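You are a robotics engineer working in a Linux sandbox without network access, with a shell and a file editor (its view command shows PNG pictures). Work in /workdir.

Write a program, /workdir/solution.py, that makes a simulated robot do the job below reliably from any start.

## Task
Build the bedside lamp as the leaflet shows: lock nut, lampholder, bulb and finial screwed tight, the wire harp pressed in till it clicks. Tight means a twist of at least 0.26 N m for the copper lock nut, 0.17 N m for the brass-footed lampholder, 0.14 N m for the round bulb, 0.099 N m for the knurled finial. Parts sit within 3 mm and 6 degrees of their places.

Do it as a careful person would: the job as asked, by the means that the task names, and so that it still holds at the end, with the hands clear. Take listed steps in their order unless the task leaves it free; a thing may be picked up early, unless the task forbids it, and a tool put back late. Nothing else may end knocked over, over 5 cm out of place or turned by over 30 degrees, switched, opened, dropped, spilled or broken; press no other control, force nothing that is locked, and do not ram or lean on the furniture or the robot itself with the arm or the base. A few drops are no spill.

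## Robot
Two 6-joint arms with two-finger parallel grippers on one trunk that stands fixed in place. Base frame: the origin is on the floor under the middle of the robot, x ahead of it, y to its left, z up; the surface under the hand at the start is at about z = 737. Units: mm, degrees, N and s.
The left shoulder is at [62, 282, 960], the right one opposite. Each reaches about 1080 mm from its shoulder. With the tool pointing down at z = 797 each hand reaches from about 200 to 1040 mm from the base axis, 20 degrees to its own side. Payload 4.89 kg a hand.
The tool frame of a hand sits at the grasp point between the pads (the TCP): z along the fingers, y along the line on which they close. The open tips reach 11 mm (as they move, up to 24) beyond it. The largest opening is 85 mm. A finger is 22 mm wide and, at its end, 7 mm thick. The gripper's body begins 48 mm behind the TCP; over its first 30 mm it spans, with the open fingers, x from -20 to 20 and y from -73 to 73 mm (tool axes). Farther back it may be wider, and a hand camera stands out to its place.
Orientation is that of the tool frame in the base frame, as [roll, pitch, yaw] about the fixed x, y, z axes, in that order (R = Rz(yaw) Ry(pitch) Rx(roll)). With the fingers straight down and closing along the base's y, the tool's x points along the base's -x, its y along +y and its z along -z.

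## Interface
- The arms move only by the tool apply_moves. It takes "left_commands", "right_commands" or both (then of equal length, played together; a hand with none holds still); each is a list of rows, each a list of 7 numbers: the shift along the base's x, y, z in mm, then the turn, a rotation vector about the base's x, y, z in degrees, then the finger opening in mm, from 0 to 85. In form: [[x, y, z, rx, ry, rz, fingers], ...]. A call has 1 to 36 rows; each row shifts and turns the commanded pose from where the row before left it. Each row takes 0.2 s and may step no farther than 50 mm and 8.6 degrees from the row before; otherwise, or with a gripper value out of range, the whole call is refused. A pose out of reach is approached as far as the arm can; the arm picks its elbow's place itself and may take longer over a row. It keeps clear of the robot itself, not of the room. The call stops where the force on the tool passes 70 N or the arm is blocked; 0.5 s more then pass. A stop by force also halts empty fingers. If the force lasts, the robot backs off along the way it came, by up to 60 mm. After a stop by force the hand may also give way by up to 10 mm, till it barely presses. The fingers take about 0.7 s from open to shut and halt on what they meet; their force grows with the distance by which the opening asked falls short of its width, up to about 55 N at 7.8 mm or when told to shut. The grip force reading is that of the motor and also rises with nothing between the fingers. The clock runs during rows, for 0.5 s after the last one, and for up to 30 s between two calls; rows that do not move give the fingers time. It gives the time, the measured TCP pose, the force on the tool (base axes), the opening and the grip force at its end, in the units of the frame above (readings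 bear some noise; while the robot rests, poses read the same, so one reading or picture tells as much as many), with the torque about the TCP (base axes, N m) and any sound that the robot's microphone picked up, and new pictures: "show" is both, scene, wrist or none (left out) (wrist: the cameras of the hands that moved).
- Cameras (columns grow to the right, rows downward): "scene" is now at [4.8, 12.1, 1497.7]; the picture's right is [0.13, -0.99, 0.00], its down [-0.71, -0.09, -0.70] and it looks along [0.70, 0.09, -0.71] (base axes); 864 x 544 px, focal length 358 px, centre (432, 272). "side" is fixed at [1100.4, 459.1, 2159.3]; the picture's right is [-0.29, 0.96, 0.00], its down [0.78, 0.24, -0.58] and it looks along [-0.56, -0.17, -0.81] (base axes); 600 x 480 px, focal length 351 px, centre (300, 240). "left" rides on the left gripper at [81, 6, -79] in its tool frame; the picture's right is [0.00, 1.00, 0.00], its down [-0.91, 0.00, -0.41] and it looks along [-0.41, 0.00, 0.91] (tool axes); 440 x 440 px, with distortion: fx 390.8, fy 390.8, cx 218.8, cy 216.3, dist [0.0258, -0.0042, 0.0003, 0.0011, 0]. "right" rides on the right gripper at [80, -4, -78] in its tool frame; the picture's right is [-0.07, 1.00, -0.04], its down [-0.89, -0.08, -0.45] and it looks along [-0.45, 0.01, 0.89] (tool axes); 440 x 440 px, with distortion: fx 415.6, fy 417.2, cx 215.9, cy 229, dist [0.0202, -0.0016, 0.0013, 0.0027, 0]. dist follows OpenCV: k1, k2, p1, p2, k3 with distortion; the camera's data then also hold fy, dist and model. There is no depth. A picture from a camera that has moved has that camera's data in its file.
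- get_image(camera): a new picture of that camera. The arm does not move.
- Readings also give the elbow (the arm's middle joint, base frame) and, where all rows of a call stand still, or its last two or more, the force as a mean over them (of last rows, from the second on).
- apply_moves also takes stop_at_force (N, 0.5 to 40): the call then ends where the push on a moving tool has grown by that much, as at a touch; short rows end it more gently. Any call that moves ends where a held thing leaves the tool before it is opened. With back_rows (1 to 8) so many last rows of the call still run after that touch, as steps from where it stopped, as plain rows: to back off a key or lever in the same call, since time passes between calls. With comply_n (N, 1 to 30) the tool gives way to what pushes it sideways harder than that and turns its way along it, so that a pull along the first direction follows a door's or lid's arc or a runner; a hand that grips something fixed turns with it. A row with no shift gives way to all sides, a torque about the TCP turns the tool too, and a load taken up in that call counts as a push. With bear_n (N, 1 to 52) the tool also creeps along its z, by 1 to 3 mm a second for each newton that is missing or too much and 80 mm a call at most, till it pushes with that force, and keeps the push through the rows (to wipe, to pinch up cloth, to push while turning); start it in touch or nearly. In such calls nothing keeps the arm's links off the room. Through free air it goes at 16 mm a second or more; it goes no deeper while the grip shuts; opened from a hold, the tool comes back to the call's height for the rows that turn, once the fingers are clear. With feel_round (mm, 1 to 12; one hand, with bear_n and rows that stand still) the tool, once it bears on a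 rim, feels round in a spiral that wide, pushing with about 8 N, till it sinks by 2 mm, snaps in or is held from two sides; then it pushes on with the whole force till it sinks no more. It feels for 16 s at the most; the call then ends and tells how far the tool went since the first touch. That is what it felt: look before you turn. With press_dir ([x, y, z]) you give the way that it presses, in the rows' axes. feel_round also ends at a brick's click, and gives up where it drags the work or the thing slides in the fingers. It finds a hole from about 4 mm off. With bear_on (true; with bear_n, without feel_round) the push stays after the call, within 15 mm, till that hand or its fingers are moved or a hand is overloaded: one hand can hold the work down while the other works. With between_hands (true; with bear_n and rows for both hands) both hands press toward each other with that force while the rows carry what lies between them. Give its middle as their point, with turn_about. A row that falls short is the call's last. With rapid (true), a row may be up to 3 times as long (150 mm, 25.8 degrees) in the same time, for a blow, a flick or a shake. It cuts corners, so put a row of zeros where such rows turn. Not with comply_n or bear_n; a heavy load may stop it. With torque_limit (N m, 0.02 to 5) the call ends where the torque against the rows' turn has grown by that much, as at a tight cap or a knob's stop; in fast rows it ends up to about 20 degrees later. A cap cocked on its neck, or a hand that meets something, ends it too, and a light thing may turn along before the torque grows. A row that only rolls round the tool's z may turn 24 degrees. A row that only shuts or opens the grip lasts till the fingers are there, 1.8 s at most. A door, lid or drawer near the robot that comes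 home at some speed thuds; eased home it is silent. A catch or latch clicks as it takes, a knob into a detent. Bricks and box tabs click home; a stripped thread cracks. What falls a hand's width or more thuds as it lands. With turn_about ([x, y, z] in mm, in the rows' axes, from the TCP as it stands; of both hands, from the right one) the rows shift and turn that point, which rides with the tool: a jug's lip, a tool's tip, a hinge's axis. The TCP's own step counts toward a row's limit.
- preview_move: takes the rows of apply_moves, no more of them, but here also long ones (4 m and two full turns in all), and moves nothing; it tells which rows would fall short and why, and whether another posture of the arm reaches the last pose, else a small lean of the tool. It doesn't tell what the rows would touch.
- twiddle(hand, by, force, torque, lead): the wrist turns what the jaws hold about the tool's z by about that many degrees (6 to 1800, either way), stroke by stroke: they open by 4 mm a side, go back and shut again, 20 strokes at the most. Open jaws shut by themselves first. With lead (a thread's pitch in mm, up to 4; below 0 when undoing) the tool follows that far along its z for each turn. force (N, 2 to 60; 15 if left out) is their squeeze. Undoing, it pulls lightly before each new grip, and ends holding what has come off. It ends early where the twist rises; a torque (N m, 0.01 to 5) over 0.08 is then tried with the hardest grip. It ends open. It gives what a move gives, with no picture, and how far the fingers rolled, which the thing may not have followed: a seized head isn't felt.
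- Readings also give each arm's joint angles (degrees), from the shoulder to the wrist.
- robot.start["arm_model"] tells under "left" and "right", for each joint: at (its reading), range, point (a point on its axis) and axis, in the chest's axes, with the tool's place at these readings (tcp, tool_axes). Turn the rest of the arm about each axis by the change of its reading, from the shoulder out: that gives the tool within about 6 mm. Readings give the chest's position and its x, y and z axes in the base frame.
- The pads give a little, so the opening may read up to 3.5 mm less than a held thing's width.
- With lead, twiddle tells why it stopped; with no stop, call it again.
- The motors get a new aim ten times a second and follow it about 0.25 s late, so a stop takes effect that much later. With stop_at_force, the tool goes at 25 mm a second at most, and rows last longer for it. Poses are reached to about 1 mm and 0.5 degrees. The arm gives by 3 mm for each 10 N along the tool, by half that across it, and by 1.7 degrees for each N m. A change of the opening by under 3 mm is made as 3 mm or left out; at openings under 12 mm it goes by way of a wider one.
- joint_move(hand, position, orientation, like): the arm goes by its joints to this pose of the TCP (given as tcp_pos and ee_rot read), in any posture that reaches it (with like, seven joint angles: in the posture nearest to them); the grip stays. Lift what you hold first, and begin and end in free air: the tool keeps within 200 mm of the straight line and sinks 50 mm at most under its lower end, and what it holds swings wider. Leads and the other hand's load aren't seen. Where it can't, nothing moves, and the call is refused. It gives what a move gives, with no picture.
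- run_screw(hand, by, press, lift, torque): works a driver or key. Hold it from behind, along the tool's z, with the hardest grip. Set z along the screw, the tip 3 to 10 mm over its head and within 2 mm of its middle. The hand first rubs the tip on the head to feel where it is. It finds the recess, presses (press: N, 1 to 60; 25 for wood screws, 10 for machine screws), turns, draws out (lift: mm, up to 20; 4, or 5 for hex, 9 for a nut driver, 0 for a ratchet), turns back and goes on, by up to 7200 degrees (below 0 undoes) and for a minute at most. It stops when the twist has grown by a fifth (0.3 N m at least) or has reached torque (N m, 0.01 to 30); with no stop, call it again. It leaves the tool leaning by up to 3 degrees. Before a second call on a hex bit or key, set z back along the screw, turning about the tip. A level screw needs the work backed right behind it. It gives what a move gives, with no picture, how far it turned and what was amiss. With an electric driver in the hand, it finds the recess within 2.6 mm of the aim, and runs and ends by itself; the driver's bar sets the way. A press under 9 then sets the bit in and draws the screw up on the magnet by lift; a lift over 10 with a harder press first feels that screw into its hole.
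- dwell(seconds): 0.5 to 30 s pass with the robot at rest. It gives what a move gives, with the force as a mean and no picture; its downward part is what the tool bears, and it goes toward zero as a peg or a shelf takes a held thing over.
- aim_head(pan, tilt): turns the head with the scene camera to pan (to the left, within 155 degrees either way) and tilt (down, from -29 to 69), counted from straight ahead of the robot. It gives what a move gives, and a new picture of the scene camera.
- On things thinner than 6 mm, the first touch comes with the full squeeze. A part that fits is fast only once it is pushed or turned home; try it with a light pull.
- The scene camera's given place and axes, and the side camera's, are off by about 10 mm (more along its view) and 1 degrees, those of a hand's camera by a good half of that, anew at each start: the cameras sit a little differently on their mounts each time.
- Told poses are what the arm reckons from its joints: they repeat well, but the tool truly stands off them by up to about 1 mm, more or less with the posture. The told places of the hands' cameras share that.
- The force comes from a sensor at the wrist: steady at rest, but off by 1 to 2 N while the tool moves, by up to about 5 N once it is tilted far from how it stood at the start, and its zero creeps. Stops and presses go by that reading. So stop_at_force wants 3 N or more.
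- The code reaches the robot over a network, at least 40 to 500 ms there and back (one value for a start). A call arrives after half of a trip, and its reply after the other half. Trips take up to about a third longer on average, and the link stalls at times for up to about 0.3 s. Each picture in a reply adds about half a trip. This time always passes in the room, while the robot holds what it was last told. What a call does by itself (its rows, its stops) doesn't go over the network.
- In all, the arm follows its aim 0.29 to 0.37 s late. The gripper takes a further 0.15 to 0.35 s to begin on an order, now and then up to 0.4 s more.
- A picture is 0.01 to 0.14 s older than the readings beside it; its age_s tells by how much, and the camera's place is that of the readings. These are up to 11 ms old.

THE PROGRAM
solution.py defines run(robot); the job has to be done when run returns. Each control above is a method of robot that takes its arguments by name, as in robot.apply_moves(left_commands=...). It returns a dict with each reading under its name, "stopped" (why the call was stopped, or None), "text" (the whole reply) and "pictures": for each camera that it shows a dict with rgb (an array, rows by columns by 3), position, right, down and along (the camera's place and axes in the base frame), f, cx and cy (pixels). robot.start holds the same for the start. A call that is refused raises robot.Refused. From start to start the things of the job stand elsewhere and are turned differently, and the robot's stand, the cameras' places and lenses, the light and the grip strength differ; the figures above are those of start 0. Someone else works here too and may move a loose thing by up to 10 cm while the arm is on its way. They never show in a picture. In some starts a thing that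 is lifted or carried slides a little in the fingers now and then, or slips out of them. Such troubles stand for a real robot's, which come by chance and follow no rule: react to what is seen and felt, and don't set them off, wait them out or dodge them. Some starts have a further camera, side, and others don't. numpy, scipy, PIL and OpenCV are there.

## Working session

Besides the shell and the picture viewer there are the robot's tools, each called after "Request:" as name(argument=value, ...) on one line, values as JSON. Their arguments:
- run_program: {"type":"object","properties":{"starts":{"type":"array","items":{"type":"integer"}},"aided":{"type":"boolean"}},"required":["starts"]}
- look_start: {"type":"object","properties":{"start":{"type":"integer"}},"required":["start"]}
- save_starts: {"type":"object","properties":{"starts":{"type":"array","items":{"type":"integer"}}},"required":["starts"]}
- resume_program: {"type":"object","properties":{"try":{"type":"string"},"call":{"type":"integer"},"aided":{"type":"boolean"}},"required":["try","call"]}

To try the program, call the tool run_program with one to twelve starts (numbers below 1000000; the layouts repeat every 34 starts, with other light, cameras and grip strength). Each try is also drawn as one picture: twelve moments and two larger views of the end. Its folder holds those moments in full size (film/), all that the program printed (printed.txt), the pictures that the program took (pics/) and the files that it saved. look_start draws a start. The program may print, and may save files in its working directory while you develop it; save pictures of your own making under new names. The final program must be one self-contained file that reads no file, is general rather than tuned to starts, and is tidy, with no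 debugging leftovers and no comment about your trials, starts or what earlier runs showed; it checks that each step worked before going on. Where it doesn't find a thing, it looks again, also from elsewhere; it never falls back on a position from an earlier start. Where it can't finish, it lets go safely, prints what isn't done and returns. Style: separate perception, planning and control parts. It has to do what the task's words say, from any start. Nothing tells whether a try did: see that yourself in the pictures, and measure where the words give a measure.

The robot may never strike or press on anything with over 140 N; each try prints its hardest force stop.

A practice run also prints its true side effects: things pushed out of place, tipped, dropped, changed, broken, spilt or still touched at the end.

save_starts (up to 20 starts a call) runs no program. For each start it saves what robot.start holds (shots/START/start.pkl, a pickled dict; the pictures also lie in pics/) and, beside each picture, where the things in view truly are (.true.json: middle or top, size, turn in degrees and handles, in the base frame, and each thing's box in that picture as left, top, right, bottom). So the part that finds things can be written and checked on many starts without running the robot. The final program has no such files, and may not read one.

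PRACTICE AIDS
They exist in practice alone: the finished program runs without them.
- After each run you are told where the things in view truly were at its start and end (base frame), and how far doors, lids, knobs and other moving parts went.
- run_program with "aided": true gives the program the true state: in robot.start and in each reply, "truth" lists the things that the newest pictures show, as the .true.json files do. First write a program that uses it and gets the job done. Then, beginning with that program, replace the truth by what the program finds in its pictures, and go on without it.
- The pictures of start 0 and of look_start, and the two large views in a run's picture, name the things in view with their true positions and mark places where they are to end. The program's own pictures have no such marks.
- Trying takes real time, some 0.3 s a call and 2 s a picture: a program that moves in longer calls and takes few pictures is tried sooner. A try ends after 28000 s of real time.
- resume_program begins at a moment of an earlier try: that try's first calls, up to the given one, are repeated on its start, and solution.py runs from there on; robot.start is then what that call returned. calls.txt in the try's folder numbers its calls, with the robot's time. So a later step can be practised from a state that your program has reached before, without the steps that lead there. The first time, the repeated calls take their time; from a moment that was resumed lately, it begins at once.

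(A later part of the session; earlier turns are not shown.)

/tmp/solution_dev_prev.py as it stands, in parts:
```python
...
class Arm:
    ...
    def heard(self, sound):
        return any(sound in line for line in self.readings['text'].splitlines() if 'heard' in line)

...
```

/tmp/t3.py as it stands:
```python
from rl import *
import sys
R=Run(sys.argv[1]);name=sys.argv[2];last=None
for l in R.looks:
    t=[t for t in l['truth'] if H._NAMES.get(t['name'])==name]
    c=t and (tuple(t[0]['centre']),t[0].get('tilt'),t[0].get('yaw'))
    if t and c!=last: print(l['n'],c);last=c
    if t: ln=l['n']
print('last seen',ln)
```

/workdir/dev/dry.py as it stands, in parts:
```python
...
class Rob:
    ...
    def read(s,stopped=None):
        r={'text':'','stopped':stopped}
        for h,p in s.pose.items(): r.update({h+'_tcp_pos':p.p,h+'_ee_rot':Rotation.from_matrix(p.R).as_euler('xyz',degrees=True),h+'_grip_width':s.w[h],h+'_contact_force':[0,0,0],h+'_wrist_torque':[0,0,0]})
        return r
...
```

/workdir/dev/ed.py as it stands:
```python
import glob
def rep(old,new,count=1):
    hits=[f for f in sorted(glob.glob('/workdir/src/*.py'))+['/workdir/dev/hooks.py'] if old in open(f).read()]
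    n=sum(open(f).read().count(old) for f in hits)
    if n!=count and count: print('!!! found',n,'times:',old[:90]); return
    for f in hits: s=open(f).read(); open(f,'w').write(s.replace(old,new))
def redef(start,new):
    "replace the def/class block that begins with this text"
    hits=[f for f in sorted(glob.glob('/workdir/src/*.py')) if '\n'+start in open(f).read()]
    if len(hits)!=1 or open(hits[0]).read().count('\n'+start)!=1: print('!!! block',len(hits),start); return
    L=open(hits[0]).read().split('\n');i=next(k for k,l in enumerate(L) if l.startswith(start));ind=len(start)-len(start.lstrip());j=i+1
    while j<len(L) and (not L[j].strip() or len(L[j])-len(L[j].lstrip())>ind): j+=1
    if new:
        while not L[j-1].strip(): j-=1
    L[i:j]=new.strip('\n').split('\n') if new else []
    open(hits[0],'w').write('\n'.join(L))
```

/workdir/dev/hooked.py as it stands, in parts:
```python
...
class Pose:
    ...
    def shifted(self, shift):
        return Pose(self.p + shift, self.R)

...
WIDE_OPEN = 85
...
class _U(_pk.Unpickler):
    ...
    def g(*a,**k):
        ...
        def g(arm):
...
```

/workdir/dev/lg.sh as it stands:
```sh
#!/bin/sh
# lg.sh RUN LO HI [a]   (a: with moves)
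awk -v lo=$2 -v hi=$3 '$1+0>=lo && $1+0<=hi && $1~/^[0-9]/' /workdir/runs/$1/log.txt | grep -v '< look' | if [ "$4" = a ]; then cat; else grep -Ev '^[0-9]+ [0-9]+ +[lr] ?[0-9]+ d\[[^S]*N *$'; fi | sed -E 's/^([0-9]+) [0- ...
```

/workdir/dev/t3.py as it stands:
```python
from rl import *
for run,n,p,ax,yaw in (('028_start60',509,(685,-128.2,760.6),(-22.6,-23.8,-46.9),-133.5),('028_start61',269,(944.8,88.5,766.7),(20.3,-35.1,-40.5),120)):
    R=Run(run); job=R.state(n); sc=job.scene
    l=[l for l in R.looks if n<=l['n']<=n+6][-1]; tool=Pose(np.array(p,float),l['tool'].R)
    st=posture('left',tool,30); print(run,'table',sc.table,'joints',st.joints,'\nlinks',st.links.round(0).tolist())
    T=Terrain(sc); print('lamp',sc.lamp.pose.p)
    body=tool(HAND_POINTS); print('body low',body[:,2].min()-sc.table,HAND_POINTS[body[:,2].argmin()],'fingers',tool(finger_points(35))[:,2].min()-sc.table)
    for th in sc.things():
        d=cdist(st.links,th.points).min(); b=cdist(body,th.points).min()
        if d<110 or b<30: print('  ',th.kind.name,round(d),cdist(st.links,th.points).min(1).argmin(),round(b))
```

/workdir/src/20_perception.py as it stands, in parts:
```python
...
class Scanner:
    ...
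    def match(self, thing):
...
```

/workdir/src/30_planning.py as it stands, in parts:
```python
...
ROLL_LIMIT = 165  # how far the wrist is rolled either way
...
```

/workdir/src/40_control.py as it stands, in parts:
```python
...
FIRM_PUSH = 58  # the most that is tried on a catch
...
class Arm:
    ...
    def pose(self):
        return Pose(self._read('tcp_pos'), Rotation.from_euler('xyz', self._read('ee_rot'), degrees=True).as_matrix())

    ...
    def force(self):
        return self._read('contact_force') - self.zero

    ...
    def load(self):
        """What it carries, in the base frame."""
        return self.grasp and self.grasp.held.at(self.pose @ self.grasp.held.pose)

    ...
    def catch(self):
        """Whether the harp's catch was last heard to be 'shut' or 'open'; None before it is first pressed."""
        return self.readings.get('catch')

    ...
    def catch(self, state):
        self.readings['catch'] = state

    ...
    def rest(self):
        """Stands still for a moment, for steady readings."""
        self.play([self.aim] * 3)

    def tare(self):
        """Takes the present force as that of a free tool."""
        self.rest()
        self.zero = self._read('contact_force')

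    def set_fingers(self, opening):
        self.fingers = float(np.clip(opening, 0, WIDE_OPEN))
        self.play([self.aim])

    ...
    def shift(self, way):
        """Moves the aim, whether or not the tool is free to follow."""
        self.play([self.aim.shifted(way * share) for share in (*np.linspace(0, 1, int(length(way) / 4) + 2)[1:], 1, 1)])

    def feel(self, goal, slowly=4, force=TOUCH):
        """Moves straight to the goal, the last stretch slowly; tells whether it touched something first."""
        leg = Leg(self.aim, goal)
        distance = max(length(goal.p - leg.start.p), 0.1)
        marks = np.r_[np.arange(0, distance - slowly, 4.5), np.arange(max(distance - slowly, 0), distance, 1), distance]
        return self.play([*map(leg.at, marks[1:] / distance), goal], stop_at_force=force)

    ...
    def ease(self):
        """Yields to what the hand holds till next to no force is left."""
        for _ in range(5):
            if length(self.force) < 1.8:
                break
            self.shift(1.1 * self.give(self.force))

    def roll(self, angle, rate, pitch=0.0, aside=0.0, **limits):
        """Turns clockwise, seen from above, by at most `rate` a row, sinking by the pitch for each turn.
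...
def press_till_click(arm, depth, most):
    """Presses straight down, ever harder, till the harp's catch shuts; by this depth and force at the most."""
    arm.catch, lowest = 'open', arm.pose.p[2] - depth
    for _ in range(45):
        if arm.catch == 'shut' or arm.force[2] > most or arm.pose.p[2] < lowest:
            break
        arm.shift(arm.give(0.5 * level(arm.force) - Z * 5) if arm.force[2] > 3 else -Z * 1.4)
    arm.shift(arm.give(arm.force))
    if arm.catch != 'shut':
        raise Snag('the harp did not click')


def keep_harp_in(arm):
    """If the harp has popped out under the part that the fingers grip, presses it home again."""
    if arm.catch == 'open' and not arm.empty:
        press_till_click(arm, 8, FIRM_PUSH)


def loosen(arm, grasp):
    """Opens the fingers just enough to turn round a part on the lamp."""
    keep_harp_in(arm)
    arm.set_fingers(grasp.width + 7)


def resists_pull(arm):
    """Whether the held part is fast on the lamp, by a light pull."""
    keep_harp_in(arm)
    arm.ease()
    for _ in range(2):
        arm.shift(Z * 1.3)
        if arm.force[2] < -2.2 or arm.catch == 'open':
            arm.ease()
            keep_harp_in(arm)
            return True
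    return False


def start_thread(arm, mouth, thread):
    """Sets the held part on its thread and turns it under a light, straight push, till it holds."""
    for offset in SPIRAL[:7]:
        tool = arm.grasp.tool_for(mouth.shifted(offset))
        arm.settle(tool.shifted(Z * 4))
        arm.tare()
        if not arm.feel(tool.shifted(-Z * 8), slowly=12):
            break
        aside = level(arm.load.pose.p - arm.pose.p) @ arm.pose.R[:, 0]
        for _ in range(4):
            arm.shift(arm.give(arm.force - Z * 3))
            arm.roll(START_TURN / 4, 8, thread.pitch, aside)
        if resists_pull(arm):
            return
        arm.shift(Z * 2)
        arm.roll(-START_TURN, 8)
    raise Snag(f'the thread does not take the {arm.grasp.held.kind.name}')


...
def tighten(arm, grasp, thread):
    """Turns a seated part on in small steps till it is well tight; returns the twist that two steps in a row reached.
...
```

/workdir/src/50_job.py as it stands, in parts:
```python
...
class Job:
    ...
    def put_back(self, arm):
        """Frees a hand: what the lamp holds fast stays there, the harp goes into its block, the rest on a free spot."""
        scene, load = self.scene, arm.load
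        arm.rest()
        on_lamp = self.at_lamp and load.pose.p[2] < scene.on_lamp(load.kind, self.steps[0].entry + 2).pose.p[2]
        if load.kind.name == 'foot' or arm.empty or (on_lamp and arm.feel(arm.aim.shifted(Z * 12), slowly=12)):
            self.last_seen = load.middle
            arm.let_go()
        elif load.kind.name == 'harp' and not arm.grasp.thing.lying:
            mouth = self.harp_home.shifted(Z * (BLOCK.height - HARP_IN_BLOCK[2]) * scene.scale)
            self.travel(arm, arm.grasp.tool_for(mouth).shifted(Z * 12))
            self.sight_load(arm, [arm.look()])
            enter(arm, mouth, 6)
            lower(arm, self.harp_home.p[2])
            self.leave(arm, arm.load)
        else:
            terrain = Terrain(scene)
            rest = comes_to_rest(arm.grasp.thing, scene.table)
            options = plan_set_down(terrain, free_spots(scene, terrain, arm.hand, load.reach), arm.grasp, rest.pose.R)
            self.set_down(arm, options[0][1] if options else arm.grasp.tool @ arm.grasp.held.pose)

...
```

```bash
cd /workdir; cat > /tmp/e1.py <<'E'
import sys; sys.path.insert(0,'dev')
from ed import *
rep("    arm.catch, lowest = 'open', arm.pose.p[2] - depth\n","    arm.catch, lowest = arm.catch or 'open', arm.pose.p[2] - depth\n")
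redef("def keep_harp_in(", '''def keep_harp_in(arm, grasp):
    """If the harp has popped out under the finial, lets go of that and presses on the shade's hub till it clicks."""
    if arm.catch == 'open':
        arm.set_fingers(grasp.width + 3.5)
        arm.tare()
        start = arm.pose
        arm.feel(start.shifted(-Z * 12), slowly=12)
        press_till_click(arm, 5, FIRM_PUSH / 2)
        arm.shift(start.p - arm.aim.p)
''')
rep('''    keep_harp_in(arm)
    arm.set_fingers(grasp.width + 7)''','''    keep_harp_in(arm, grasp)
    arm.set_fingers(grasp.width + 7)''')
redef("def resists_pull(", '''def resists_pull(arm):
    """Whether the held part is fast on its thread: it withstands a light pull, or has drawn the harp off its catch."""
    arm.ease()
    for _ in range(2):
        if arm.catch != 'open':
            arm.shift(Z * 1.3)
        if arm.force[2] < -2.2 or arm.catch == 'open':
            arm.ease()
            return True
    return False
''')
rep('''        if resists_pull(arm):
            return
''','''        if resists_pull(arm):
            return keep_harp_in(arm, arm.grasp)
''')
rep('''            keep_harp_in(arm)
            return reached''','''            keep_harp_in(arm, grasp)
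            return reached''')
rep('''        if load.kind.name == 'foot' or arm.empty or (on_lamp and arm.feel(arm.aim.shifted(Z * 12), slowly=12)):
''','''        stays = arm.empty or load.kind.name == 'foot' or (on_lamp and load.kind.perches and arm.catch == 'open')
        if stays or (on_lamp and arm.feel(arm.aim.shifted(Z * 12), slowly=12)):
''')
E
python3 /tmp/e1.py; python3 dev/build.py dev | grep -v "unused local"; sed -n '/^def keep_harp_in/,/^def start_thread/p' src/40_control.py; grep -h "tighten\|screw_down" runs/034_start93/log.txt | cut -c1-100; ls runs/034_start86/state*|tail -5
```

```text
def keep_harp_in(arm, grasp):
    """If the harp has popped out under the finial, lets go of that and presses on the shade's hub till it clicks."""
    if arm.catch == 'open':
        arm.set_fingers(grasp.width + 3.5)
        arm.tare()
        start = arm.pose
        arm.feel(start.shifted(-Z * 12), slowly=12)
        press_till_click(arm, 5, FIRM_PUSH / 2)
        arm.shift(start.p - arm.aim.p)


def loosen(arm, grasp):
    """Opens the fingers just enough to turn round a part on the lamp."""
    keep_harp_in(arm, grasp)
    arm.set_fingers(grasp.width + 7)


def resists_pull(arm):
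    """Whether the held part is fast on its thread: it withstands a light pull, or has drawn the harp off its catch."""
    arm.ease()
    for _ in range(2):
        if arm.catch != 'open':
            arm.shift(Z * 1.3)
        if arm.force[2] < -2.2 or arm.catch == 'open':
            arm.ease()
            return True
    return False


def start_thread(arm, mouth, thread):
256 571 > screw_down 
296 672 > tighten 
330 707 < tighten 0.34 (0.2s)
330 707 < screw_down 0.34 (0.4s)
389 812 > screw_down 
423 882 > tighten 
495 949 < tighten 0.28 (0.3s)
495 949 < screw_down 0.28 (0.5s)
534 1024 > screw_down 
557 1073 > tighten 
629 1140 < tighten 0.26999999999999996 (0.2s)
629 1140 < screw_down 0.26999999999999996 (0.3s)
748 1374 > screw_down 
789 1471 > tighten 
848 1525 < tighten 0.27 (0.3s)
848 1525 < screw_down 0.27 (0.5s)
runs/034_start86/state0496_bulb.pk
runs/034_start86/state0573_harp.pk
runs/034_start86/state0608_shade.pk
runs/034_start86/state0630_finial.pk
runs/034_start86/state1758_end.pk
```

```bash
cd /workdir; python3 - <<'E'
import re
L=open('runs/034_start93/log.txt').read().splitlines()
for lo,hi in ((296,330),(423,495),(557,629),(789,848)):
    out=[]
    for l in L:
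        m=re.match(r'(\d+) \d+ +[lr] ?\d+ d\[(.*?)\] g(\S+).*-> \[(.*?)\] F\[(.*?)\] Tz(\S+) w(\S+)',l)
        if m and lo<int(m[1])<=hi: out.append((m[2].split()[5],m[4].split()[2],m[5].split()[2],m[6]))
    print(lo,'step',out[6][0],'z',out[3][1],out[-2][1],'Fz',[o[2] for o in out[2::10]],' '.join(o[3] for o in out))
E
dev/py /tmp/t3.py 034_start93 foot | tail -8;  dev/py /tmp/t3.py 034_start93 saddle | tail -8
```

```text
296 step -3.5 z 923 922.6 Fz ['0.7', '11.7', '11.2', '11.4'] 0.01 0.00 0.00 0.01 0.03 0.07 0.09 0.09 0.11 0.12 0.12 0.13 0.15 0.15 0.16 0.13 0.17 0.21 0.22 0.25 0.21 0.25 0.28 0.28 0.30 0.31 0.35 0.26 0.27 0.34 0.34 0.35 0.30 0.09
423 step -1.5 z 944.3 944 Fz ['0.3', '5.6', '5.2', '5.7', '5.2', '5.5', '6'] -0.01 -0.01 -0.01 -0.02 -0.02 0.11 0.12 0.14 0.15 0.16 0.17 0.18 0.20 0.20 0.20 0.19 0.20 0.25 0.24 0.26 0.24 0.25 0.28 0.27 0.27 0.26 0.28 0.25 0.24 0.27 0.26 0.27 0.25 0.25 0.20 0.27 0.26 0.28 0.25 0.27 0.24 0.26 0.27 0.27 0.28 0.27 0.28 0.25 0.24 0.26 0.28 0.26 0.27 0.26 0.27 0.25 0.24 0.24 0.26 0.27 0.28 0.26 0.16 0.26 0.25 0.23 0.24 0.26 0.22 0.27 0.23 0.18
557 step -1.5 z 987.4 987.1 Fz ['0.9', '5.2', '4', '4.3', '3.2', '3.8', '3.6'] 0.02 0.02 0.02 0.02 0.02 0.14 0.15 0.15 0.17 0.19 0.19 0.20 0.20 0.19 0.27 0.23 0.26 0.29 0.30 0.27 0.29 0.25 0.27 0.24 0.27 0.22 0.25 0.15 0.26 0.24 0.27 0.24 0.27 0.26 0.26 0.25 0.24 0.26 0.25 0.24 0.15 0.25 0.25 0.26 0.28 0.24 0.23 0.27 0.26 0.26 0.26 0.24 0.26 0.26 0.26 0.27 0.26 0.22 0.26 0.23 0.26 0.25 0.26 0.24 0.27 0.27 0.24 0.25 0.25 0.27 0.26 0.21
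789 step -1.5 z 1038.8 1038.7 Fz ['1.7', '5.5', '5.3', '5.9', '5.1', '5.9'] 0.02 0.02 0.03 0.02 0.02 0.04 0.04 0.05 0.06 0.06 0.07 0.08 0.09 0.13 0.11 0.13 0.14 0.16 0.18 0.20 0.21 0.22 0.22 0.25 0.26 0.26 0.33 0.28 0.25 0.25 0.25 0.30 0.23 0.27 0.26 0.27 0.27 0.17 0.31 0.26 0.26 0.27 0.26 0.25 0.28 0.26 0.25 0.29 0.27 0.28 0.25 0.29 0.27 0.26 0.27 0.26 0.31 0.30 0.16
186 ((749.0, 110.0, 827.0), 0, 113.0)
243 ((750.0, 111.0, 827.0), 0, 113.0)
333 ((751.0, 110.0, 827.0), 0, 94.0)
376 ((751.0, 111.0, 827.0), 0, 94.0)
498 ((753.0, 110.0, 827.0), 0, 10.0)
632 ((753.0, 110.0, 827.0), 0, -74.0)
851 ((753.0, 110.0, 827.0), 0, -113.0)
last seen 851
216 ((721.0, 141.0, 948.0), 0, -150.0)
224 ((750.0, 111.0, 898.0), 0, -150.0)
333 ((751.0, 110.0, 898.0), 0, -170.0)
376 ((752.0, 111.0, 898.0), 0, -170.0)
498 ((753.0, 110.0, 898.0), 0, 106.0)
632 ((752.0, 110.0, 898.0), 0, 21.0)
851 ((752.0, 110.0, 898.0), 0, -19.0)
last seen 851
```

```bash
cd /workdir; cat > /tmp/e1.py <<'E'
import sys; sys.path.insert(0,'dev')
from ed import *
redef("def tighten(", '''def tighten(arm, grasp, thread):
    """Turns a seated part on in small steps till it is well tight; returns the twist that two steps in a row reached.

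    The hand leans on the lamp meanwhile, harder if the foot turns along, and leaves off if the pads slide down.
    No torque limit is used here, as the wrist turns back a little after such a stop.
    """
    loosen(arm, grasp)
    arm.roll(min(0, ROLL_LIMIT - 110 - arm.wound), 23)
    arm.rest()
    free, height, lean, twists, reached, stalls = arm.twist, arm.pose.p[2], thread.lean, [0], 0, 0
    arm.set_fingers(grasp.width - (6 if grasp.thing.kind.rolls else WIDE_OPEN))
    arm.shift(-Z * lean)
    while reached < 1.4 * thread.tight + 0.12 and len(twists) * thread.nudge < (100 if reached > 0.06 else 30):
        arm.roll(thread.nudge, 4)
        twists.append(arm.twist - free)
        stalls = 0 if min(twists[-2:]) > reached or reached < 0.15 else stalls + 1
        reached = max(reached, min(twists[-2:]))
        if arm.pose.p[2] < height - 2.3 or (stalls > 8 and reached > 1.6 * thread.tight):
            break
        if stalls > 4 and lean == thread.lean:
            lean += 3
            arm.shift(-Z * 3)
    arm.shift(Z * lean)
    return reached
''')
E
python3 /tmp/e1.py; python3 dev/build.py dev | grep -v "unused local"
```

```text
(no output)
```

Request:
run_program(starts=[86,93,94,95,96,97,98,99,100], aided=true)

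```text
start 86: the program ran to its end; ended at 1756 s after 849 calls; force stops 0; side effects: none; picture: runs/037_start86/film.png
truly, at the start (base frame, mm): round lamp foot middle [902.0, 127.0, 821.0], turned -77.0 degrees; brass foot cup middle [762.0, 122.0, 738.0], turned -84.0 degrees; maple barrel middle [749.0, 213.0, 745.0], turned 156.0 degrees; brass ring middle [687.0, 31.0, 736.0], turned 4.0 degrees; glazed ball middle [689.0, 172.0, 753.0], turned 140.0 degrees; brass ring middle [852.0, 1.0, 736.0], turned 17.0 degrees; walnut cone middle [691.0, 325.0, 744.0], turned 68.0 degrees; black neck sleeve middle [943.0, 0.0, 739.0], turned -155.0 degrees; harp saddle middle [710.0, -161.0, 740.0], turned 55.0 degrees; linen shade middle [842.0, 324.0, 777.0], turned 167.0 degrees; copper lock nut middle [678.0, 405.0, 737.0], turned -149.0 degrees; brass-footed lampholder middle [661.0, -89.0, 747.0], turned 50.0 degrees; round bulb middle [766.0, -48.0, 748.0], turned 166.0 degrees; wire harp middle [909.0, -33.0, 799.0], turned -87.0 degrees; knurled finial middle [773.0, 5.0, 739.0], turned 50.0 degrees; lantern pane middle [615.0, 562.0, 793.0], turned -87.0 degrees
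truly, at the end (base frame, mm): round lamp foot middle [708.0, 128.0, 821.0], turned -82.0 degrees; brass foot cup middle [707.0, 128.0, 758.0], turned -119.0 degrees; maple barrel middle [708.0, 127.0, 777.0], turned 151.0 degrees; glazed ball middle [708.0, 128.0, 818.0], turned 135.0 degrees; walnut cone middle [708.0, 128.0, 858.0], turned 49.0 degrees; harp saddle middle [708.0, 128.0, 891.0], turned 24.0 degrees; linen shade middle [709.0, 128.0, 966.0], turned -116.0 degrees; brass-footed lampholder middle [708.0, 128.0, 923.0], turned 122.0 degrees; round bulb middle [708.0, 128.0, 958.0], turned 76.0 degrees; wire harp middle [708.0, 128.0, 950.0], turned -156.0 degrees; knurled finial middle [708.0, 128.0, 1019.0], turned -4.0 degrees; lantern pane middle [615.0, 562.0, 793.0], turned -87.0 degrees; lantern pane middle [661.0, 565.0, 793.0], turned -87.0 degrees; copper roof middle [509.0, 602.0, 763.0], turned -104.0 degrees; lantern pane middle [696.0, 567.0, 793.0], turned -87.0 degrees; lantern pane middle [742.0, 570.0, 793.0], turned -87.0 degrees
Snag: the cone is not where it was.
The nut is tight at 0.49 N m.
The lampholder is tight at 0.76 N m.
The bulb is tight at 0.45 N m.
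The finial is tight at 0.27 N m.
The lamp is built.
calls 849 clock 1756 cpu 166

start 93: the program ran to its end; ended at 1486 s after 793 calls; force stops 0; side effects: none; picture: runs/037_start93/film.png
truly, at the start (base frame, mm): round lamp foot middle [790.0, 100.0, 827.0], turned 113.0 degrees; brass foot cup middle [809.0, -10.0, 744.0], turned -178.0 degrees; maple barrel middle [681.0, 387.0, 752.0], turned 168.0 degrees; brass ring middle [621.0, 252.0, 742.0], turned -158.0 degrees; glazed ball middle [718.0, 285.0, 759.0], turned -108.0 degrees; brass ring middle [943.0, 138.0, 742.0], turned 168.0 degrees; walnut cone middle [670.0, -61.0, 751.0], turned 72.0 degrees; black neck sleeve middle [619.0, 327.0, 745.0], turned 10.0 degrees; harp saddle middle [691.0, -189.0, 746.0], turned 83.0 degrees; linen shade middle [884.0, 331.0, 783.0], turned 100.0 degrees; copper lock nut middle [649.0, 173.0, 743.0], turned -45.0 degrees; brass-footed lampholder middle [654.0, -3.0, 753.0], turned 2.0 degrees; round bulb middle [829.0, -175.0, 755.0], turned -101.0 degrees; wire harp middle [887.0, -73.0, 806.0], turned -90.0 degrees; knurled finial middle [859.0, -220.0, 746.0], turned 118.0 degrees; lantern pane middle [631.0, 540.0, 801.0], turned -90.0 degrees
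truly, at the end (base frame, mm): round lamp foot middle [748.0, 110.0, 827.0], turned 40.0 degrees; brass foot cup middle [748.0, 111.0, 765.0], turned 75.0 degrees; maple barrel middle [747.0, 110.0, 783.0], turned 169.0 degrees; glazed ball middle [748.0, 110.0, 825.0], turned -77.0 degrees; walnut cone middle [748.0, 110.0, 865.0], turned 26.0 degrees; black neck sleeve middle [748.0, 110.0, 884.0], turned -80.0 degrees; harp saddle middle [748.0, 110.0, 898.0], turned 135.0 degrees; linen shade middle [748.0, 111.0, 973.0], turned -89.0 degrees; brass-footed lampholder middle [748.0, 110.0, 929.0], turned 90.0 degrees; round bulb middle [748.0, 110.0, 965.0], turned -71.0 degrees; wire harp middle [748.0, 110.0, 956.0], turned -45.0 degrees; knurled finial middle [748.0, 110.0, 1026.0], turned 88.0 degrees; lantern pane middle [631.0, 540.0, 801.0], turned -90.0 degrees; copper roof middle [507.0, 542.0, 768.0], turned -51.0 degrees; lantern pane middle [678.0, 540.0, 801.0], turned -90.0 degrees; lantern pane middle [714.0, 540.0, 801.0], turned -90.0 degrees
The nut is tight at 0.37 N m.
The lampholder is tight at 0.32 N m.
The bulb is tight at 0.35 N m.
The finial is tight at 0.27 N m.
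The lamp is built.
calls 793 clock 1486 cpu 133

start 94: the program ran to its end; ended at 1661 s after 747 calls; force stops 0; side effects: none; picture: runs/037_start94/film.png
truly, at the start (base frame, mm): round lamp foot middle [887.0, 121.0, 831.0], turned 45.0 degrees; brass foot cup middle [693.0, 127.0, 740.0], turned 56.0 degrees; maple barrel middle [680.0, -152.0, 748.0], turned -118.0 degrees; brass ring middle [624.0, -137.0, 738.0], turned -52.0 degrees; glazed ball middle [645.0, -45.0, 756.0], turned -26.0 degrees; brass ring middle [639.0, -225.0, 738.0], turned 167.0 degrees; walnut cone middle [781.0, -235.0, 747.0], turned -105.0 degrees; black neck sleeve middle [877.0, -267.0, 741.0], turned -51.0 degrees; harp saddle middle [736.0, -144.0, 742.0], turned -79.0 degrees; linen shade middle [832.0, 323.0, 783.0], turned -53.0 degrees; copper lock nut middle [692.0, 58.0, 739.0], turned 7.0 degrees; brass-footed lampholder middle [729.0, -32.0, 749.0], turned 118.0 degrees; round bulb middle [809.0, -146.0, 751.0], turned 32.0 degrees; wire harp middle [889.0, -109.0, 807.0], turned -90.0 degrees; knurled finial middle [955.0, -169.0, 742.0], turned 127.0 degrees; lantern pane middle [629.0, 501.0, 800.0], turned -90.0 degrees
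truly, at the end (base frame, mm): round lamp foot middle [673.0, 167.0, 831.0], turned 42.0 degrees; brass foot cup middle [674.0, 167.0, 762.0], turned 37.0 degrees; maple barrel middle [673.0, 167.0, 783.0], turned -2.0 degrees; glazed ball middle [674.0, 167.0, 828.0], turned 15.0 degrees; walnut cone middle [673.0, 167.0, 872.0], turned -155.0 degrees; harp saddle middle [674.0, 166.0, 907.0], turned -155.0 degrees; linen shade middle [673.0, 166.0, 990.0], turned 110.0 degrees; brass-footed lampholder middle [673.0, 167.0, 942.0], turned 59.0 degrees; round bulb middle [673.0, 167.0, 981.0], turned -135.0 degrees; wire harp middle [674.0, 166.0, 972.0], turned -156.0 degrees; knurled finial middle [674.0, 166.0, 1048.0], turned 27.0 degrees; lantern pane middle [629.0, 501.0, 800.0], turned -90.0 degrees; copper roof middle [503.0, 524.0, 766.0], turned -41.0 degrees; lantern pane middle [679.0, 501.0, 800.0], turned -90.0 degrees; lantern pane middle [717.0, 501.0, 800.0], turned -90.0 degrees; roof ball middle [590.0, 637.0, 748.0], turned 133.0 degrees
The nut is tight at 0.40 N m.
The lampholder is tight at 0.70 N m.
The bulb is tight at 0.82 N m.
The finial is tight at 0.28 N m.
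The lamp is built.
calls 747 clock 1661 cpu 157

start 95: the program ran to its end; ended at 1578 s after 695 calls; force stops 0; side effects: none; picture: runs/037_start95/film.png
truly, at the start (base frame, mm): round lamp foot middle [834.0, 84.0, 831.0], turned 24.0 degrees; brass foot cup middle [738.0, -35.0, 746.0], turned -153.0 degrees; maple barrel middle [841.0, 222.0, 754.0], turned 161.0 degrees; brass ring middle [833.0, -100.0, 744.0], turned 142.0 degrees; glazed ball middle [652.0, 272.0, 761.0], turned -84.0 degrees; brass ring middle [711.0, 173.0, 744.0], turned -133.0 degrees; walnut cone middle [811.0, -17.0, 753.0], turned 105.0 degrees; black neck sleeve middle [668.0, 363.0, 747.0], turned -156.0 degrees; harp saddle middle [729.0, -157.0, 748.0], turned -4.0 degrees; linen shade middle [820.0, 352.0, 786.0], turned -121.0 degrees; copper lock nut middle [950.0, 81.0, 745.0], turned -75.0 degrees; brass-footed lampholder middle [654.0, 439.0, 755.0], turned -16.0 degrees; round bulb middle [684.0, -4.0, 764.0], turned 157.0 degrees; wire harp middle [905.0, -47.0, 809.0], turned -88.0 degrees; knurled finial middle [675.0, -110.0, 748.0], turned 56.0 degrees; lantern pane middle [626.0, 553.0, 803.0], turned -88.0 degrees
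truly, at the end (base frame, mm): round lamp foot middle [686.0, 158.0, 831.0], turned 20.0 degrees; brass foot cup middle [686.0, 158.0, 767.0], turned -126.0 degrees; maple barrel middle [687.0, 157.0, 786.0], turned 143.0 degrees; glazed ball middle [686.0, 158.0, 828.0], turned -74.0 degrees; walnut cone middle [687.0, 158.0, 869.0], turned 86.0 degrees; harp saddle middle [686.0, 158.0, 902.0], turned 24.0 degrees; linen shade middle [687.0, 158.0, 979.0], turned -130.0 degrees; brass-footed lampholder middle [686.0, 158.0, 934.0], turned 120.0 degrees; round bulb middle [686.0, 158.0, 971.0], turned -165.0 degrees; wire harp middle [686.0, 158.0, 962.0], turned -157.0 degrees; knurled finial middle [686.0, 158.0, 1033.0], turned 161.0 degrees; lantern pane middle [626.0, 553.0, 803.0], turned -88.0 degrees; copper roof middle [514.0, 535.0, 769.0], turned -90.0 degrees; lantern pane middle [667.0, 555.0, 803.0], turned -88.0 degrees; lantern pane middle [703.0, 556.0, 803.0], turned -88.0 degrees; roof ball middle [556.0, 668.0, 754.0], turned 122.0 degrees
The nut is tight at 0.51 N m.
The lampholder is tight at 0.37 N m.
The bulb is tight at 0.36 N m.
The finial is tight at 0.26 N m.
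The lamp is built.
calls 695 clock 1578 cpu 140

start 96: the program ran to its end; ended at 1417 s after 689 calls; force stops 0; side effects: none; picture: runs/037_start96/film.png
truly, at the start (base frame, mm): round lamp foot middle [874.0, 252.0, 836.0], turned 89.0 degrees; brass foot cup middle [618.0, 211.0, 750.0], turned 6.0 degrees; maple barrel middle [685.0, 225.0, 758.0], turned 115.0 degrees; brass ring middle [931.0, 344.0, 748.0], turned -56.0 degrees; glazed ball middle [607.0, 372.0, 766.0], turned -93.0 degrees; brass ring middle [770.0, 307.0, 748.0], turned 42.0 degrees; walnut cone middle [759.0, 70.0, 757.0], turned 137.0 degrees; black neck sleeve middle [745.0, 166.0, 751.0], turned -112.0 degrees; harp saddle middle [840.0, -60.0, 752.0], turned 57.0 degrees; linen shade middle [767.0, 423.0, 791.0], turned -87.0 degrees; copper lock nut middle [580.0, 445.0, 749.0], turned -21.0 degrees; brass-footed lampholder middle [684.0, -4.0, 760.0], turned 143.0 degrees; round bulb middle [978.0, 23.0, 761.0], turned 25.0 degrees; wire harp middle [898.0, 29.0, 813.0], turned -83.0 degrees; knurled finial middle [696.0, 98.0, 752.0], turned -44.0 degrees; lantern pane middle [566.0, 606.0, 809.0], turned -83.0 degrees
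truly, at the end (base frame, mm): round lamp foot middle [651.0, 243.0, 836.0], turned 84.0 degrees; brass foot cup middle [651.0, 243.0, 772.0], turned -29.0 degrees; maple barrel middle [651.0, 243.0, 791.0], turned 95.0 degrees; glazed ball middle [651.0, 243.0, 833.0], turned -98.0 degrees; walnut cone middle [651.0, 244.0, 874.0], turned 177.0 degrees; black neck sleeve middle [650.0, 243.0, 894.0], turned -115.0 degrees; harp saddle middle [650.0, 243.0, 908.0], turned 39.0 degrees; linen shade middle [651.0, 243.0, 985.0], turned -114.0 degrees; brass-footed lampholder middle [651.0, 243.0, 940.0], turned 86.0 degrees; round bulb middle [651.0, 243.0, 977.0], turned -17.0 degrees; wire harp middle [650.0, 243.0, 968.0], turned -142.0 degrees; knurled finial middle [650.0, 243.0, 1040.0], turned 126.0 degrees; lantern pane middle [566.0, 606.0, 809.0], turned -83.0 degrees; lantern pane middle [615.0, 611.0, 809.0], turned -83.0 degrees; copper roof middle [444.0, 589.0, 777.0], turned -59.0 degrees; lantern pane middle [652.0, 616.0, 809.0], turned -83.0 degrees
The nut is tight at 0.54 N m.
The lampholder is tight at 0.51 N m.
The bulb is tight at 0.52 N m.
The finial is tight at 0.26 N m.
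The lamp is built.
calls 689 clock 1416 cpu 180

start 97: the program ran to its end; ended at 1637 s after 800 calls; force stops 0; side effects: none; picture: runs/037_start97/film.png
truly, at the start (base frame, mm): round lamp foot middle [872.0, 47.0, 838.0], turned 100.0 degrees; brass foot cup middle [714.0, 22.0, 749.0], turned -121.0 degrees; maple barrel middle [771.0, 130.0, 757.0], turned 3.0 degrees; brass ring middle [962.0, -115.0, 747.0], turned -33.0 degrees; glazed ball middle [685.0, 209.0, 765.0], turned -82.0 degrees; brass ring middle [760.0, -347.0, 747.0], turned -135.0 degrees; walnut cone middle [710.0, -184.0, 756.0], turned -22.0 degrees; black neck sleeve middle [744.0, -58.0, 750.0], turned -57.0 degrees; harp saddle middle [779.0, -129.0, 751.0], turned -98.0 degrees; linen shade middle [937.0, 327.0, 791.0], turned 4.0 degrees; copper lock nut middle [894.0, 225.0, 748.0], turned 6.0 degrees; brass-footed lampholder middle [752.0, 287.0, 758.0], turned -97.0 degrees; round bulb middle [849.0, -198.0, 760.0], turned 42.0 degrees; wire harp middle [904.0, -188.0, 815.0], turned -96.0 degrees; knurled finial middle [762.0, -231.0, 751.0], turned 103.0 degrees; lantern pane middle [709.0, 443.0, 801.0], turned -96.0 degrees
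truly, at the end (base frame, mm): round lamp foot middle [734.0, 72.0, 838.0], turned 94.0 degrees; brass foot cup middle [734.0, 72.0, 771.0], turned -126.0 degrees; maple barrel middle [734.0, 72.0, 791.0], turned -19.0 degrees; brass ring middle [733.0, 71.0, 862.0], turned -11.0 degrees; glazed ball middle [734.0, 71.0, 835.0], turned -74.0 degrees; brass ring middle [734.0, 71.0, 809.0], turned -111.0 degrees; walnut cone middle [734.0, 71.0, 879.0], turned -15.0 degrees; black neck sleeve middle [734.0, 71.0, 899.0], turned -35.0 degrees; harp saddle middle [734.0, 71.0, 914.0], turned -158.0 degrees; linen shade middle [733.0, 70.0, 995.0], turned -37.0 degrees; copper lock nut middle [734.0, 72.0, 920.0], turned 45.0 degrees; brass-footed lampholder middle [734.0, 72.0, 948.0], turned -160.0 degrees; round bulb middle [734.0, 72.0, 986.0], turned 41.0 degrees; wire harp middle [734.0, 71.0, 977.0], turned -158.0 degrees; knurled finial middle [734.0, 71.0, 1052.0], turned 56.0 degrees; copper roof middle [580.0, 455.0, 774.0], turned -135.0 degrees
Snag: the cup is not where it was.
Snag: the fingers did not close on the ring.
Snag: the ring is not where it was.
The nut is tight at 0.50 N m.
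The lampholder is tight at 0.55 N m.
The bulb is tight at 0.63 N m.
The finial is tight at 0.31 N m.
The lamp is built.
calls 800 clock 1637 cpu 168

start 98: the program ran to its end; ended at 1637 s after 779 calls; force stops 0; side effects: none; picture: runs/037_start98/film.png
truly, at the start (base frame, mm): round lamp foot middle [809.0, 126.0, 828.0], turned -85.0 degrees; brass foot cup middle [699.0, 137.0, 745.0], turned 90.0 degrees; maple barrel middle [697.0, -31.0, 753.0], turned 93.0 degrees; brass ring middle [921.0, 286.0, 744.0], turned 144.0 degrees; glazed ball middle [676.0, 321.0, 760.0], turned -23.0 degrees; brass ring middle [715.0, 254.0, 744.0], turned -174.0 degrees; walnut cone middle [957.0, 181.0, 752.0], turned -4.0 degrees; black neck sleeve middle [696.0, 440.0, 746.0], turned 0.0 degrees; harp saddle middle [859.0, -84.0, 747.0], turned -73.0 degrees; linen shade middle [835.0, 387.0, 784.0], turned 148.0 degrees; copper lock nut middle [594.0, 357.0, 744.0], turned 82.0 degrees; brass-footed lampholder middle [825.0, 254.0, 754.0], turned 67.0 degrees; round bulb middle [811.0, -145.0, 756.0], turned -61.0 degrees; wire harp middle [908.0, -5.0, 806.0], turned -83.0 degrees; knurled finial middle [745.0, -144.0, 747.0], turned -26.0 degrees; lantern pane middle [577.0, 572.0, 802.0], turned -83.0 degrees
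truly, at the end (base frame, mm): round lamp foot middle [735.0, 97.0, 828.0], turned -90.0 degrees; brass foot cup middle [734.0, 97.0, 766.0], turned 87.0 degrees; maple barrel middle [735.0, 97.0, 784.0], turned 119.0 degrees; brass ring middle [736.0, 97.0, 849.0], turned 180.0 degrees; glazed ball middle [735.0, 97.0, 825.0], turned -25.0 degrees; brass ring middle [735.0, 97.0, 801.0], turned -174.0 degrees; walnut cone middle [735.0, 98.0, 865.0], turned -23.0 degrees; harp saddle middle [735.0, 97.0, 898.0], turned -156.0 degrees; linen shade middle [736.0, 97.0, 972.0], turned 112.0 degrees; brass-footed lampholder middle [735.0, 97.0, 929.0], turned -83.0 degrees; round bulb middle [735.0, 97.0, 965.0], turned -155.0 degrees; wire harp middle [735.0, 97.0, 956.0], turned -156.0 degrees; knurled finial middle [735.0, 97.0, 1025.0], turned 22.0 degrees; lantern pane middle [577.0, 572.0, 802.0], turned -83.0 degrees; lantern pane middle [625.0, 578.0, 802.0], turned -83.0 degrees; copper roof middle [474.0, 575.0, 773.0], turned -85.0 degrees
Snag: the sleeve is not where it was.
The nut is tight at 0.50 N m.
The lampholder is tight at 0.57 N m.
The bulb is tight at 0.57 N m.
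The finial is tight at 0.26 N m.
The lamp is built.
calls 779 clock 1637 cpu 151

start 99: the program ran to its end; ended at 1646 s after 833 calls; force stops 0; side effects: none; picture: runs/037_start99/film.png
truly, at the start (base frame, mm): round lamp foot middle [803.0, 206.0, 840.0], turned -78.0 degrees; brass foot cup middle [667.0, 283.0, 750.0], turned 154.0 degrees; maple barrel middle [992.0, 71.0, 758.0], turned -97.0 degrees; brass ring middle [931.0, 179.0, 748.0], turned -38.0 degrees; glazed ball middle [806.0, 62.0, 766.0], turned -4.0 degrees; brass ring middle [710.0, 94.0, 748.0], turned -40.0 degrees; walnut cone middle [670.0, 443.0, 757.0], turned 114.0 degrees; black neck sleeve middle [837.0, -2.0, 751.0], turned 28.0 degrees; harp saddle middle [685.0, 20.0, 752.0], turned -62.0 degrees; linen shade middle [837.0, 420.0, 792.0], turned 36.0 degrees; copper lock nut middle [710.0, 191.0, 749.0], turned 178.0 degrees; brass-footed lampholder middle [590.0, 399.0, 760.0], turned 57.0 degrees; round bulb middle [648.0, 137.0, 761.0], turned -35.0 degrees; wire harp middle [898.0, 63.0, 816.0], turned -84.0 degrees; knurled finial middle [766.0, -34.0, 752.0], turned -56.0 degrees; lantern pane middle [574.0, 641.0, 806.0], turned -84.0 degrees
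truly, at the end (base frame, mm): round lamp foot middle [697.0, 278.0, 840.0], turned -82.0 degrees; brass foot cup middle [697.0, 278.0, 772.0], turned 166.0 degrees; maple barrel middle [697.0, 277.0, 792.0], turned -43.0 degrees; brass ring middle [698.0, 278.0, 811.0], turned 32.0 degrees; glazed ball middle [698.0, 278.0, 837.0], turned -83.0 degrees; brass ring middle [697.0, 278.0, 863.0], turned 30.0 degrees; walnut cone middle [698.0, 278.0, 880.0], turned 126.0 degrees; harp saddle middle [698.0, 278.0, 916.0], turned -5.0 degrees; linen shade middle [699.0, 278.0, 997.0], turned 24.0 degrees; brass-footed lampholder middle [697.0, 278.0, 950.0], turned -5.0 degrees; round bulb middle [697.0, 278.0, 989.0], turned 117.0 degrees; wire harp middle [698.0, 278.0, 979.0], turned 175.0 degrees; knurled finial middle [698.0, 278.0, 1054.0], turned 92.0 degrees; lantern pane middle [574.0, 641.0, 806.0], turned -84.0 degrees; lantern pane middle [621.0, 646.0, 806.0], turned -84.0 degrees; copper roof middle [449.0, 633.0, 775.0], turned -55.0 degrees
Snag: the sleeve is not where it was.
Snag: the sleeve is not where it was.
The nut is tight at 0.49 N m.
The lampholder is tight at 0.42 N m.
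The bulb is tight at 0.37 N m.
Snag: stopped in row 7 (left hand): the held thing left the tool; the commanded pose is now the measured one.
The finial is tight at 0.29 N m.
The lamp is built.
calls 833 clock 1646 cpu 165

start 100: the program ran to its end; ended at 1441 s after 730 calls; force stops 0; side effects: none; picture: runs/037_start100/film.png
truly, at the start (base frame, mm): round lamp foot middle [889.0, 80.0, 841.0], turned -126.0 degrees; brass foot cup middle [695.0, -30.0, 755.0], turned 29.0 degrees; maple barrel middle [707.0, 283.0, 763.0], turned 97.0 degrees; brass ring middle [727.0, 203.0, 754.0], turned -57.0 degrees; glazed ball middle [660.0, 84.0, 771.0], turned -74.0 degrees; brass ring middle [760.0, 110.0, 754.0], turned -107.0 degrees; walnut cone middle [688.0, -159.0, 762.0], turned 177.0 degrees; black neck sleeve middle [699.0, 377.0, 756.0], turned 149.0 degrees; harp saddle middle [945.0, -82.0, 757.0], turned -84.0 degrees; linen shade middle [863.0, 298.0, 796.0], turned 148.0 degrees; copper lock nut middle [617.0, -167.0, 754.0], turned 101.0 degrees; brass-footed lampholder middle [658.0, 165.0, 765.0], turned -105.0 degrees; round bulb middle [820.0, -220.0, 766.0], turned -28.0 degrees; wire harp middle [887.0, -100.0, 818.0], turned -92.0 degrees; knurled finial middle [806.0, -28.0, 757.0], turned -158.0 degrees; lantern pane middle [645.0, 520.0, 817.0], turned -92.0 degrees
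truly, at the end (base frame, mm): round lamp foot middle [703.0, 18.0, 841.0], turned -131.0 degrees; brass foot cup middle [703.0, 19.0, 776.0], turned 38.0 degrees; maple barrel middle [703.0, 19.0, 796.0], turned 94.0 degrees; glazed ball middle [702.0, 19.0, 838.0], turned -109.0 degrees; walnut cone middle [703.0, 19.0, 879.0], turned -173.0 degrees; black neck sleeve middle [702.0, 19.0, 898.0], turned 113.0 degrees; harp saddle middle [703.0, 19.0, 912.0], turned 9.0 degrees; linen shade middle [703.0, 19.0, 989.0], turned 98.0 degrees; brass-footed lampholder middle [703.0, 18.0, 945.0], turned -106.0 degrees; round bulb middle [703.0, 18.0, 981.0], turned -152.0 degrees; wire harp middle [703.0, 19.0, 972.0], turned -171.0 degrees; knurled finial middle [703.0, 19.0, 1043.0], turned 90.0 degrees; lantern pane middle [645.0, 520.0, 817.0], turned -92.0 degrees; copper roof middle [527.0, 522.0, 781.0], turned -60.0 degrees; lantern pane middle [695.0, 518.0, 817.0], turned -92.0 degrees; lantern pane middle [733.0, 517.0, 817.0], turned -92.0 degrees
The nut is tight at 0.51 N m.
The lampholder is tight at 0.39 N m.
The bulb is tight at 0.35 N m.
The finial is tight at 0.30 N m.
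The lamp is built.
calls 730 clock 1441 cpu 134
```

```bash
cd /workdir; grep -c "heard.*pop" runs/037*/log.txt | tr '\n' ' '; echo; for s in 86 97 98 99; do echo == $s; grep -h -B2 "SNAG in take" runs/037_start$s/log.txt | cut -c1-140 | grep -v "sight_resting None"; done; dev/py /tmp/t3.py 037_start99 sleeve | head -8; dev/py /tmp/t3.py 037_start98 sleeve | head -4; dev/py /tmp/t3.py 037_start97 cup | head -4
```

```text
runs/037_start100/log.txt:0 runs/037_start86/log.txt:0 runs/037_start93/log.txt:0 runs/037_start94/log.txt:0 runs/037_start95/log.txt:0 runs/037_start96/log.txt:0 runs/037_start97/log.txt:1 runs/037_start98/log.txt:0 runs/037_start99/log.txt:0 
== 86
179 418 < track cone backing -0.03 hue 0.52 moved[-0.4 0.2 -0] turned[0 0 0] (0.1s)
179 418 !!SNAG in take the cone is not where it was
== 97
53 130 < track cup backing 0.82 hue 0.84 moved[-1.7 0.8 -0.5] turned[0 0 0] (0.1s)
53 130 < sight_resting cup mid[713.6 23.1 748.7] tilt0.0 dir0 ERR[-0.4 1.1 -0.3] Ttilt0 Tyaw-121.0 (0.1s)
53 130 !!SNAG in take the cup is not where it was
--
170 406  r 1 d[0 0 0 0 0 0] g0.0 -> [957.6 -111.1 770.2] F[-1 0.2 1] Tz0.05 w0.0 52.2N 
171 408  r 1 d[0 0 0 0 0 0] g39.7 -> [957.6 -111.1 770.2] F[-1.1 0 0.7] Tz0.06 w40.0 0.0N 
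171 408 !!SNAG in take the fingers did not close on the ring
--
174 421 < track ring backing 0.04 hue 0.55 moved[-11.5 -7.8 -0.1] turned[0 0 0] (0.1s)
174 421 !!SNAG in take the ring is not where it was
== 98
242 527 < track sleeve backing 0.04 hue 0.58 moved[-12.4 -1.7 -0.6] turned[0 0 0] (0.1s)
242 527 !!SNAG in take the sleeve is not where it was
== 99
236 537 < track sleeve backing 0.21 hue 0.43 moved[4.7 9.2 -0.1] turned[0 0 0] (0.1s)
236 537 < sight_resting sleeve mid[841.9 7.8 751.4] tilt0.0 dir0 ERR[-7.1 68.8 0.4] Ttilt0 Tyaw28.0 (0.1s)
236 537 !!SNAG in take the sleeve is not where it was
--
238 540 < track sleeve backing 0.04 hue 0.72 moved[2.6 8.5 -0.1] turned[0 0 0] (0.1s)
238 540 !!SNAG in take the sleeve is not where it was
3 ((837.0, -2.0, 751.0), 0, 28.0)
236 ((849.0, -61.0, 751.0), 0, 28.0)
296 ((803.0, 164.0, 967.0), 1, 41.0)
298 ((804.0, 248.0, 967.0), 1, 41.0)
306 ((804.0, 206.0, 901.0), 0, 41.0)
335 ((697.0, 277.0, 901.0), 0, 41.0)
371 ((697.0, 278.0, 901.0), 0, 41.0)
446 ((698.0, 278.0, 901.0), 0, 39.0)
3 ((696.0, 440.0, 746.0), 0, 0.0)
242 ((605.0, 419.0, 746.0), 0, -1.0)
258 ((724.0, 57.0, 946.0), 0, -8.0)
260 ((746.0, 138.0, 947.0), 0, -8.0)
3 ((714.0, 22.0, 749.0), 0, -121.0)
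63 ((685.0, 35.0, 780.0), 0, -120.0)
68 ((686.0, 35.0, 749.0), 0, -120.0)
76 ((893.0, 11.0, 964.0), 0, -120.0)
```

```bash
cd /workdir; grep -h "heard" runs/037_start97/log.txt | cut -c1-230; W=170 dev/lg.sh 037_start97 49 58 a | grep -v "< look\|> travel" | head -24
```

```text
638 1310  r 3 d[0.5 -0.2 -1.4 0 0 0] g0.0 -> [727.6 73.8 1047.5] F[-2.6 0.2 6.6] Tz0.08 w17.9 73.1N heard: snap
709 1481  l14 d[0 0 -12 0 0 0] g13.0 stop4 -> [734.5 71.8 1070.9] F[0.5 0.4 -0.5] Tz0.02 w17.9 42.6N STOP:row 6 (left force on the tool changed by as m heard: pop
719 1496  l 1 d[0 0 0 0 0 0] g21.5 -> [735.1 72.2 1070.8] F[0.2 0.4 -0.2] Tz0.01 w22.0 0.2N heard: snap
49 < find bulb 0.53 bulb mid[849.7 -198.4 761.8] tilt69.2 dir-100 ERR[0.7 -0.4 1.8] Ttilt70 Tyaw42.0
49 < survey table 743.9 scale 1.008
49 > build =========== cup
49 < plan_site [732.6 73.2 744.4] ['cup', 'barrel']
49 < plan_part left cup tool [709.1 23.9 767.5] ax[39.1 -10.5 -40.5] yaw165.0 lean45 cost38 held[12.7 0 21.6] goal None
49 > take left cup tool [709.1 23.9 767.5] ax[39.1 -10.5 -40.5] yaw165.0 lean45 cost38 held[12.7 0 21.6]
50 r14 d[-348.7 -235.1 186.4 -4.1 8.7 -50.7] g85.0 -> [479.9 -459.7 1089.6] F[-0.7 0.4 0.7] Tz0.00 w85.2 0.0N 
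51 l 1 d[0 0 0 0 0 0] g65.4 -> [480.3 459.6 1090.2] F[0.2 0.1 -0.2] Tz0.00 w65.3 0.0N 
52 l22 d[229.1 -436.1 -277.5 -5.8 -44.5 -15] g65.4 -> [709 24 812.5] F[-0.4 0.2 0] Tz0.00 w65.3 0.1N 
53 < track cup backing 0.82 hue 0.84 moved[-1.7 0.8 -0.5] turned[0 0 0]
53 < sight_resting cup mid[713.6 23.1 748.7] tilt0.0 dir0 ERR[-0.4 1.1 -0.3] Ttilt0 Tyaw-121.0
53 !!SNAG in take the cup is not where it was
53 > build =========== cup
53 < plan_site [732.6 73.2 744.4] ['barrel', 'cup']
53 < plan_part right cup tool [713.6 23.1 765.4] ax[0 0 -57.3] yaw-150.0 lean0 cost37 held[0 0 22.7] goal [686.3 34.9 744.4] ax[0 0 57.3] yaw0.0
53 > take right cup tool [713.6 23.1 765.4] ax[0 0 -57.3] yaw-150.0 lean0 cost37 held[0 0 22.7]
54 l22 d[-229.1 436.1 277.5 5.8 44.5 15] g65.4 -> [480.1 460.2 1089.6] F[0.3 -0.1 0.2] Tz0.01 w65.3 0.0N 
55 r 1 d[0 0 0 0 0 0] g65.4 -> [480.1 -459.5 1089.5] F[-0.6 0.6 0.3] Tz-0.01 w65.3 0.0N 
56 r23 d[233.6 483.1 -279.6 0 0 30] g65.4 -> [713.7 23.2 810.3] F[-1 0.9 0.6] Tz0.03 w65.3 0.1N 
57 < track cup backing 0.84 hue 0.80 moved[1.5 -0.2 0.4] turned[0 0 0]
57 < sight_resting cup mid[715.1 22.8 749.2] tilt0.0 dir0 ERR[1.1 0.8 0.2] Ttilt0 Tyaw-121.0
58 r 2 d[1.5 -0.3 0 0 0 0] g65.4 -> [714.7 22.5 810.2] F[-0.7 0.2 0.6] Tz0.01 w65.3 0.1N 
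```

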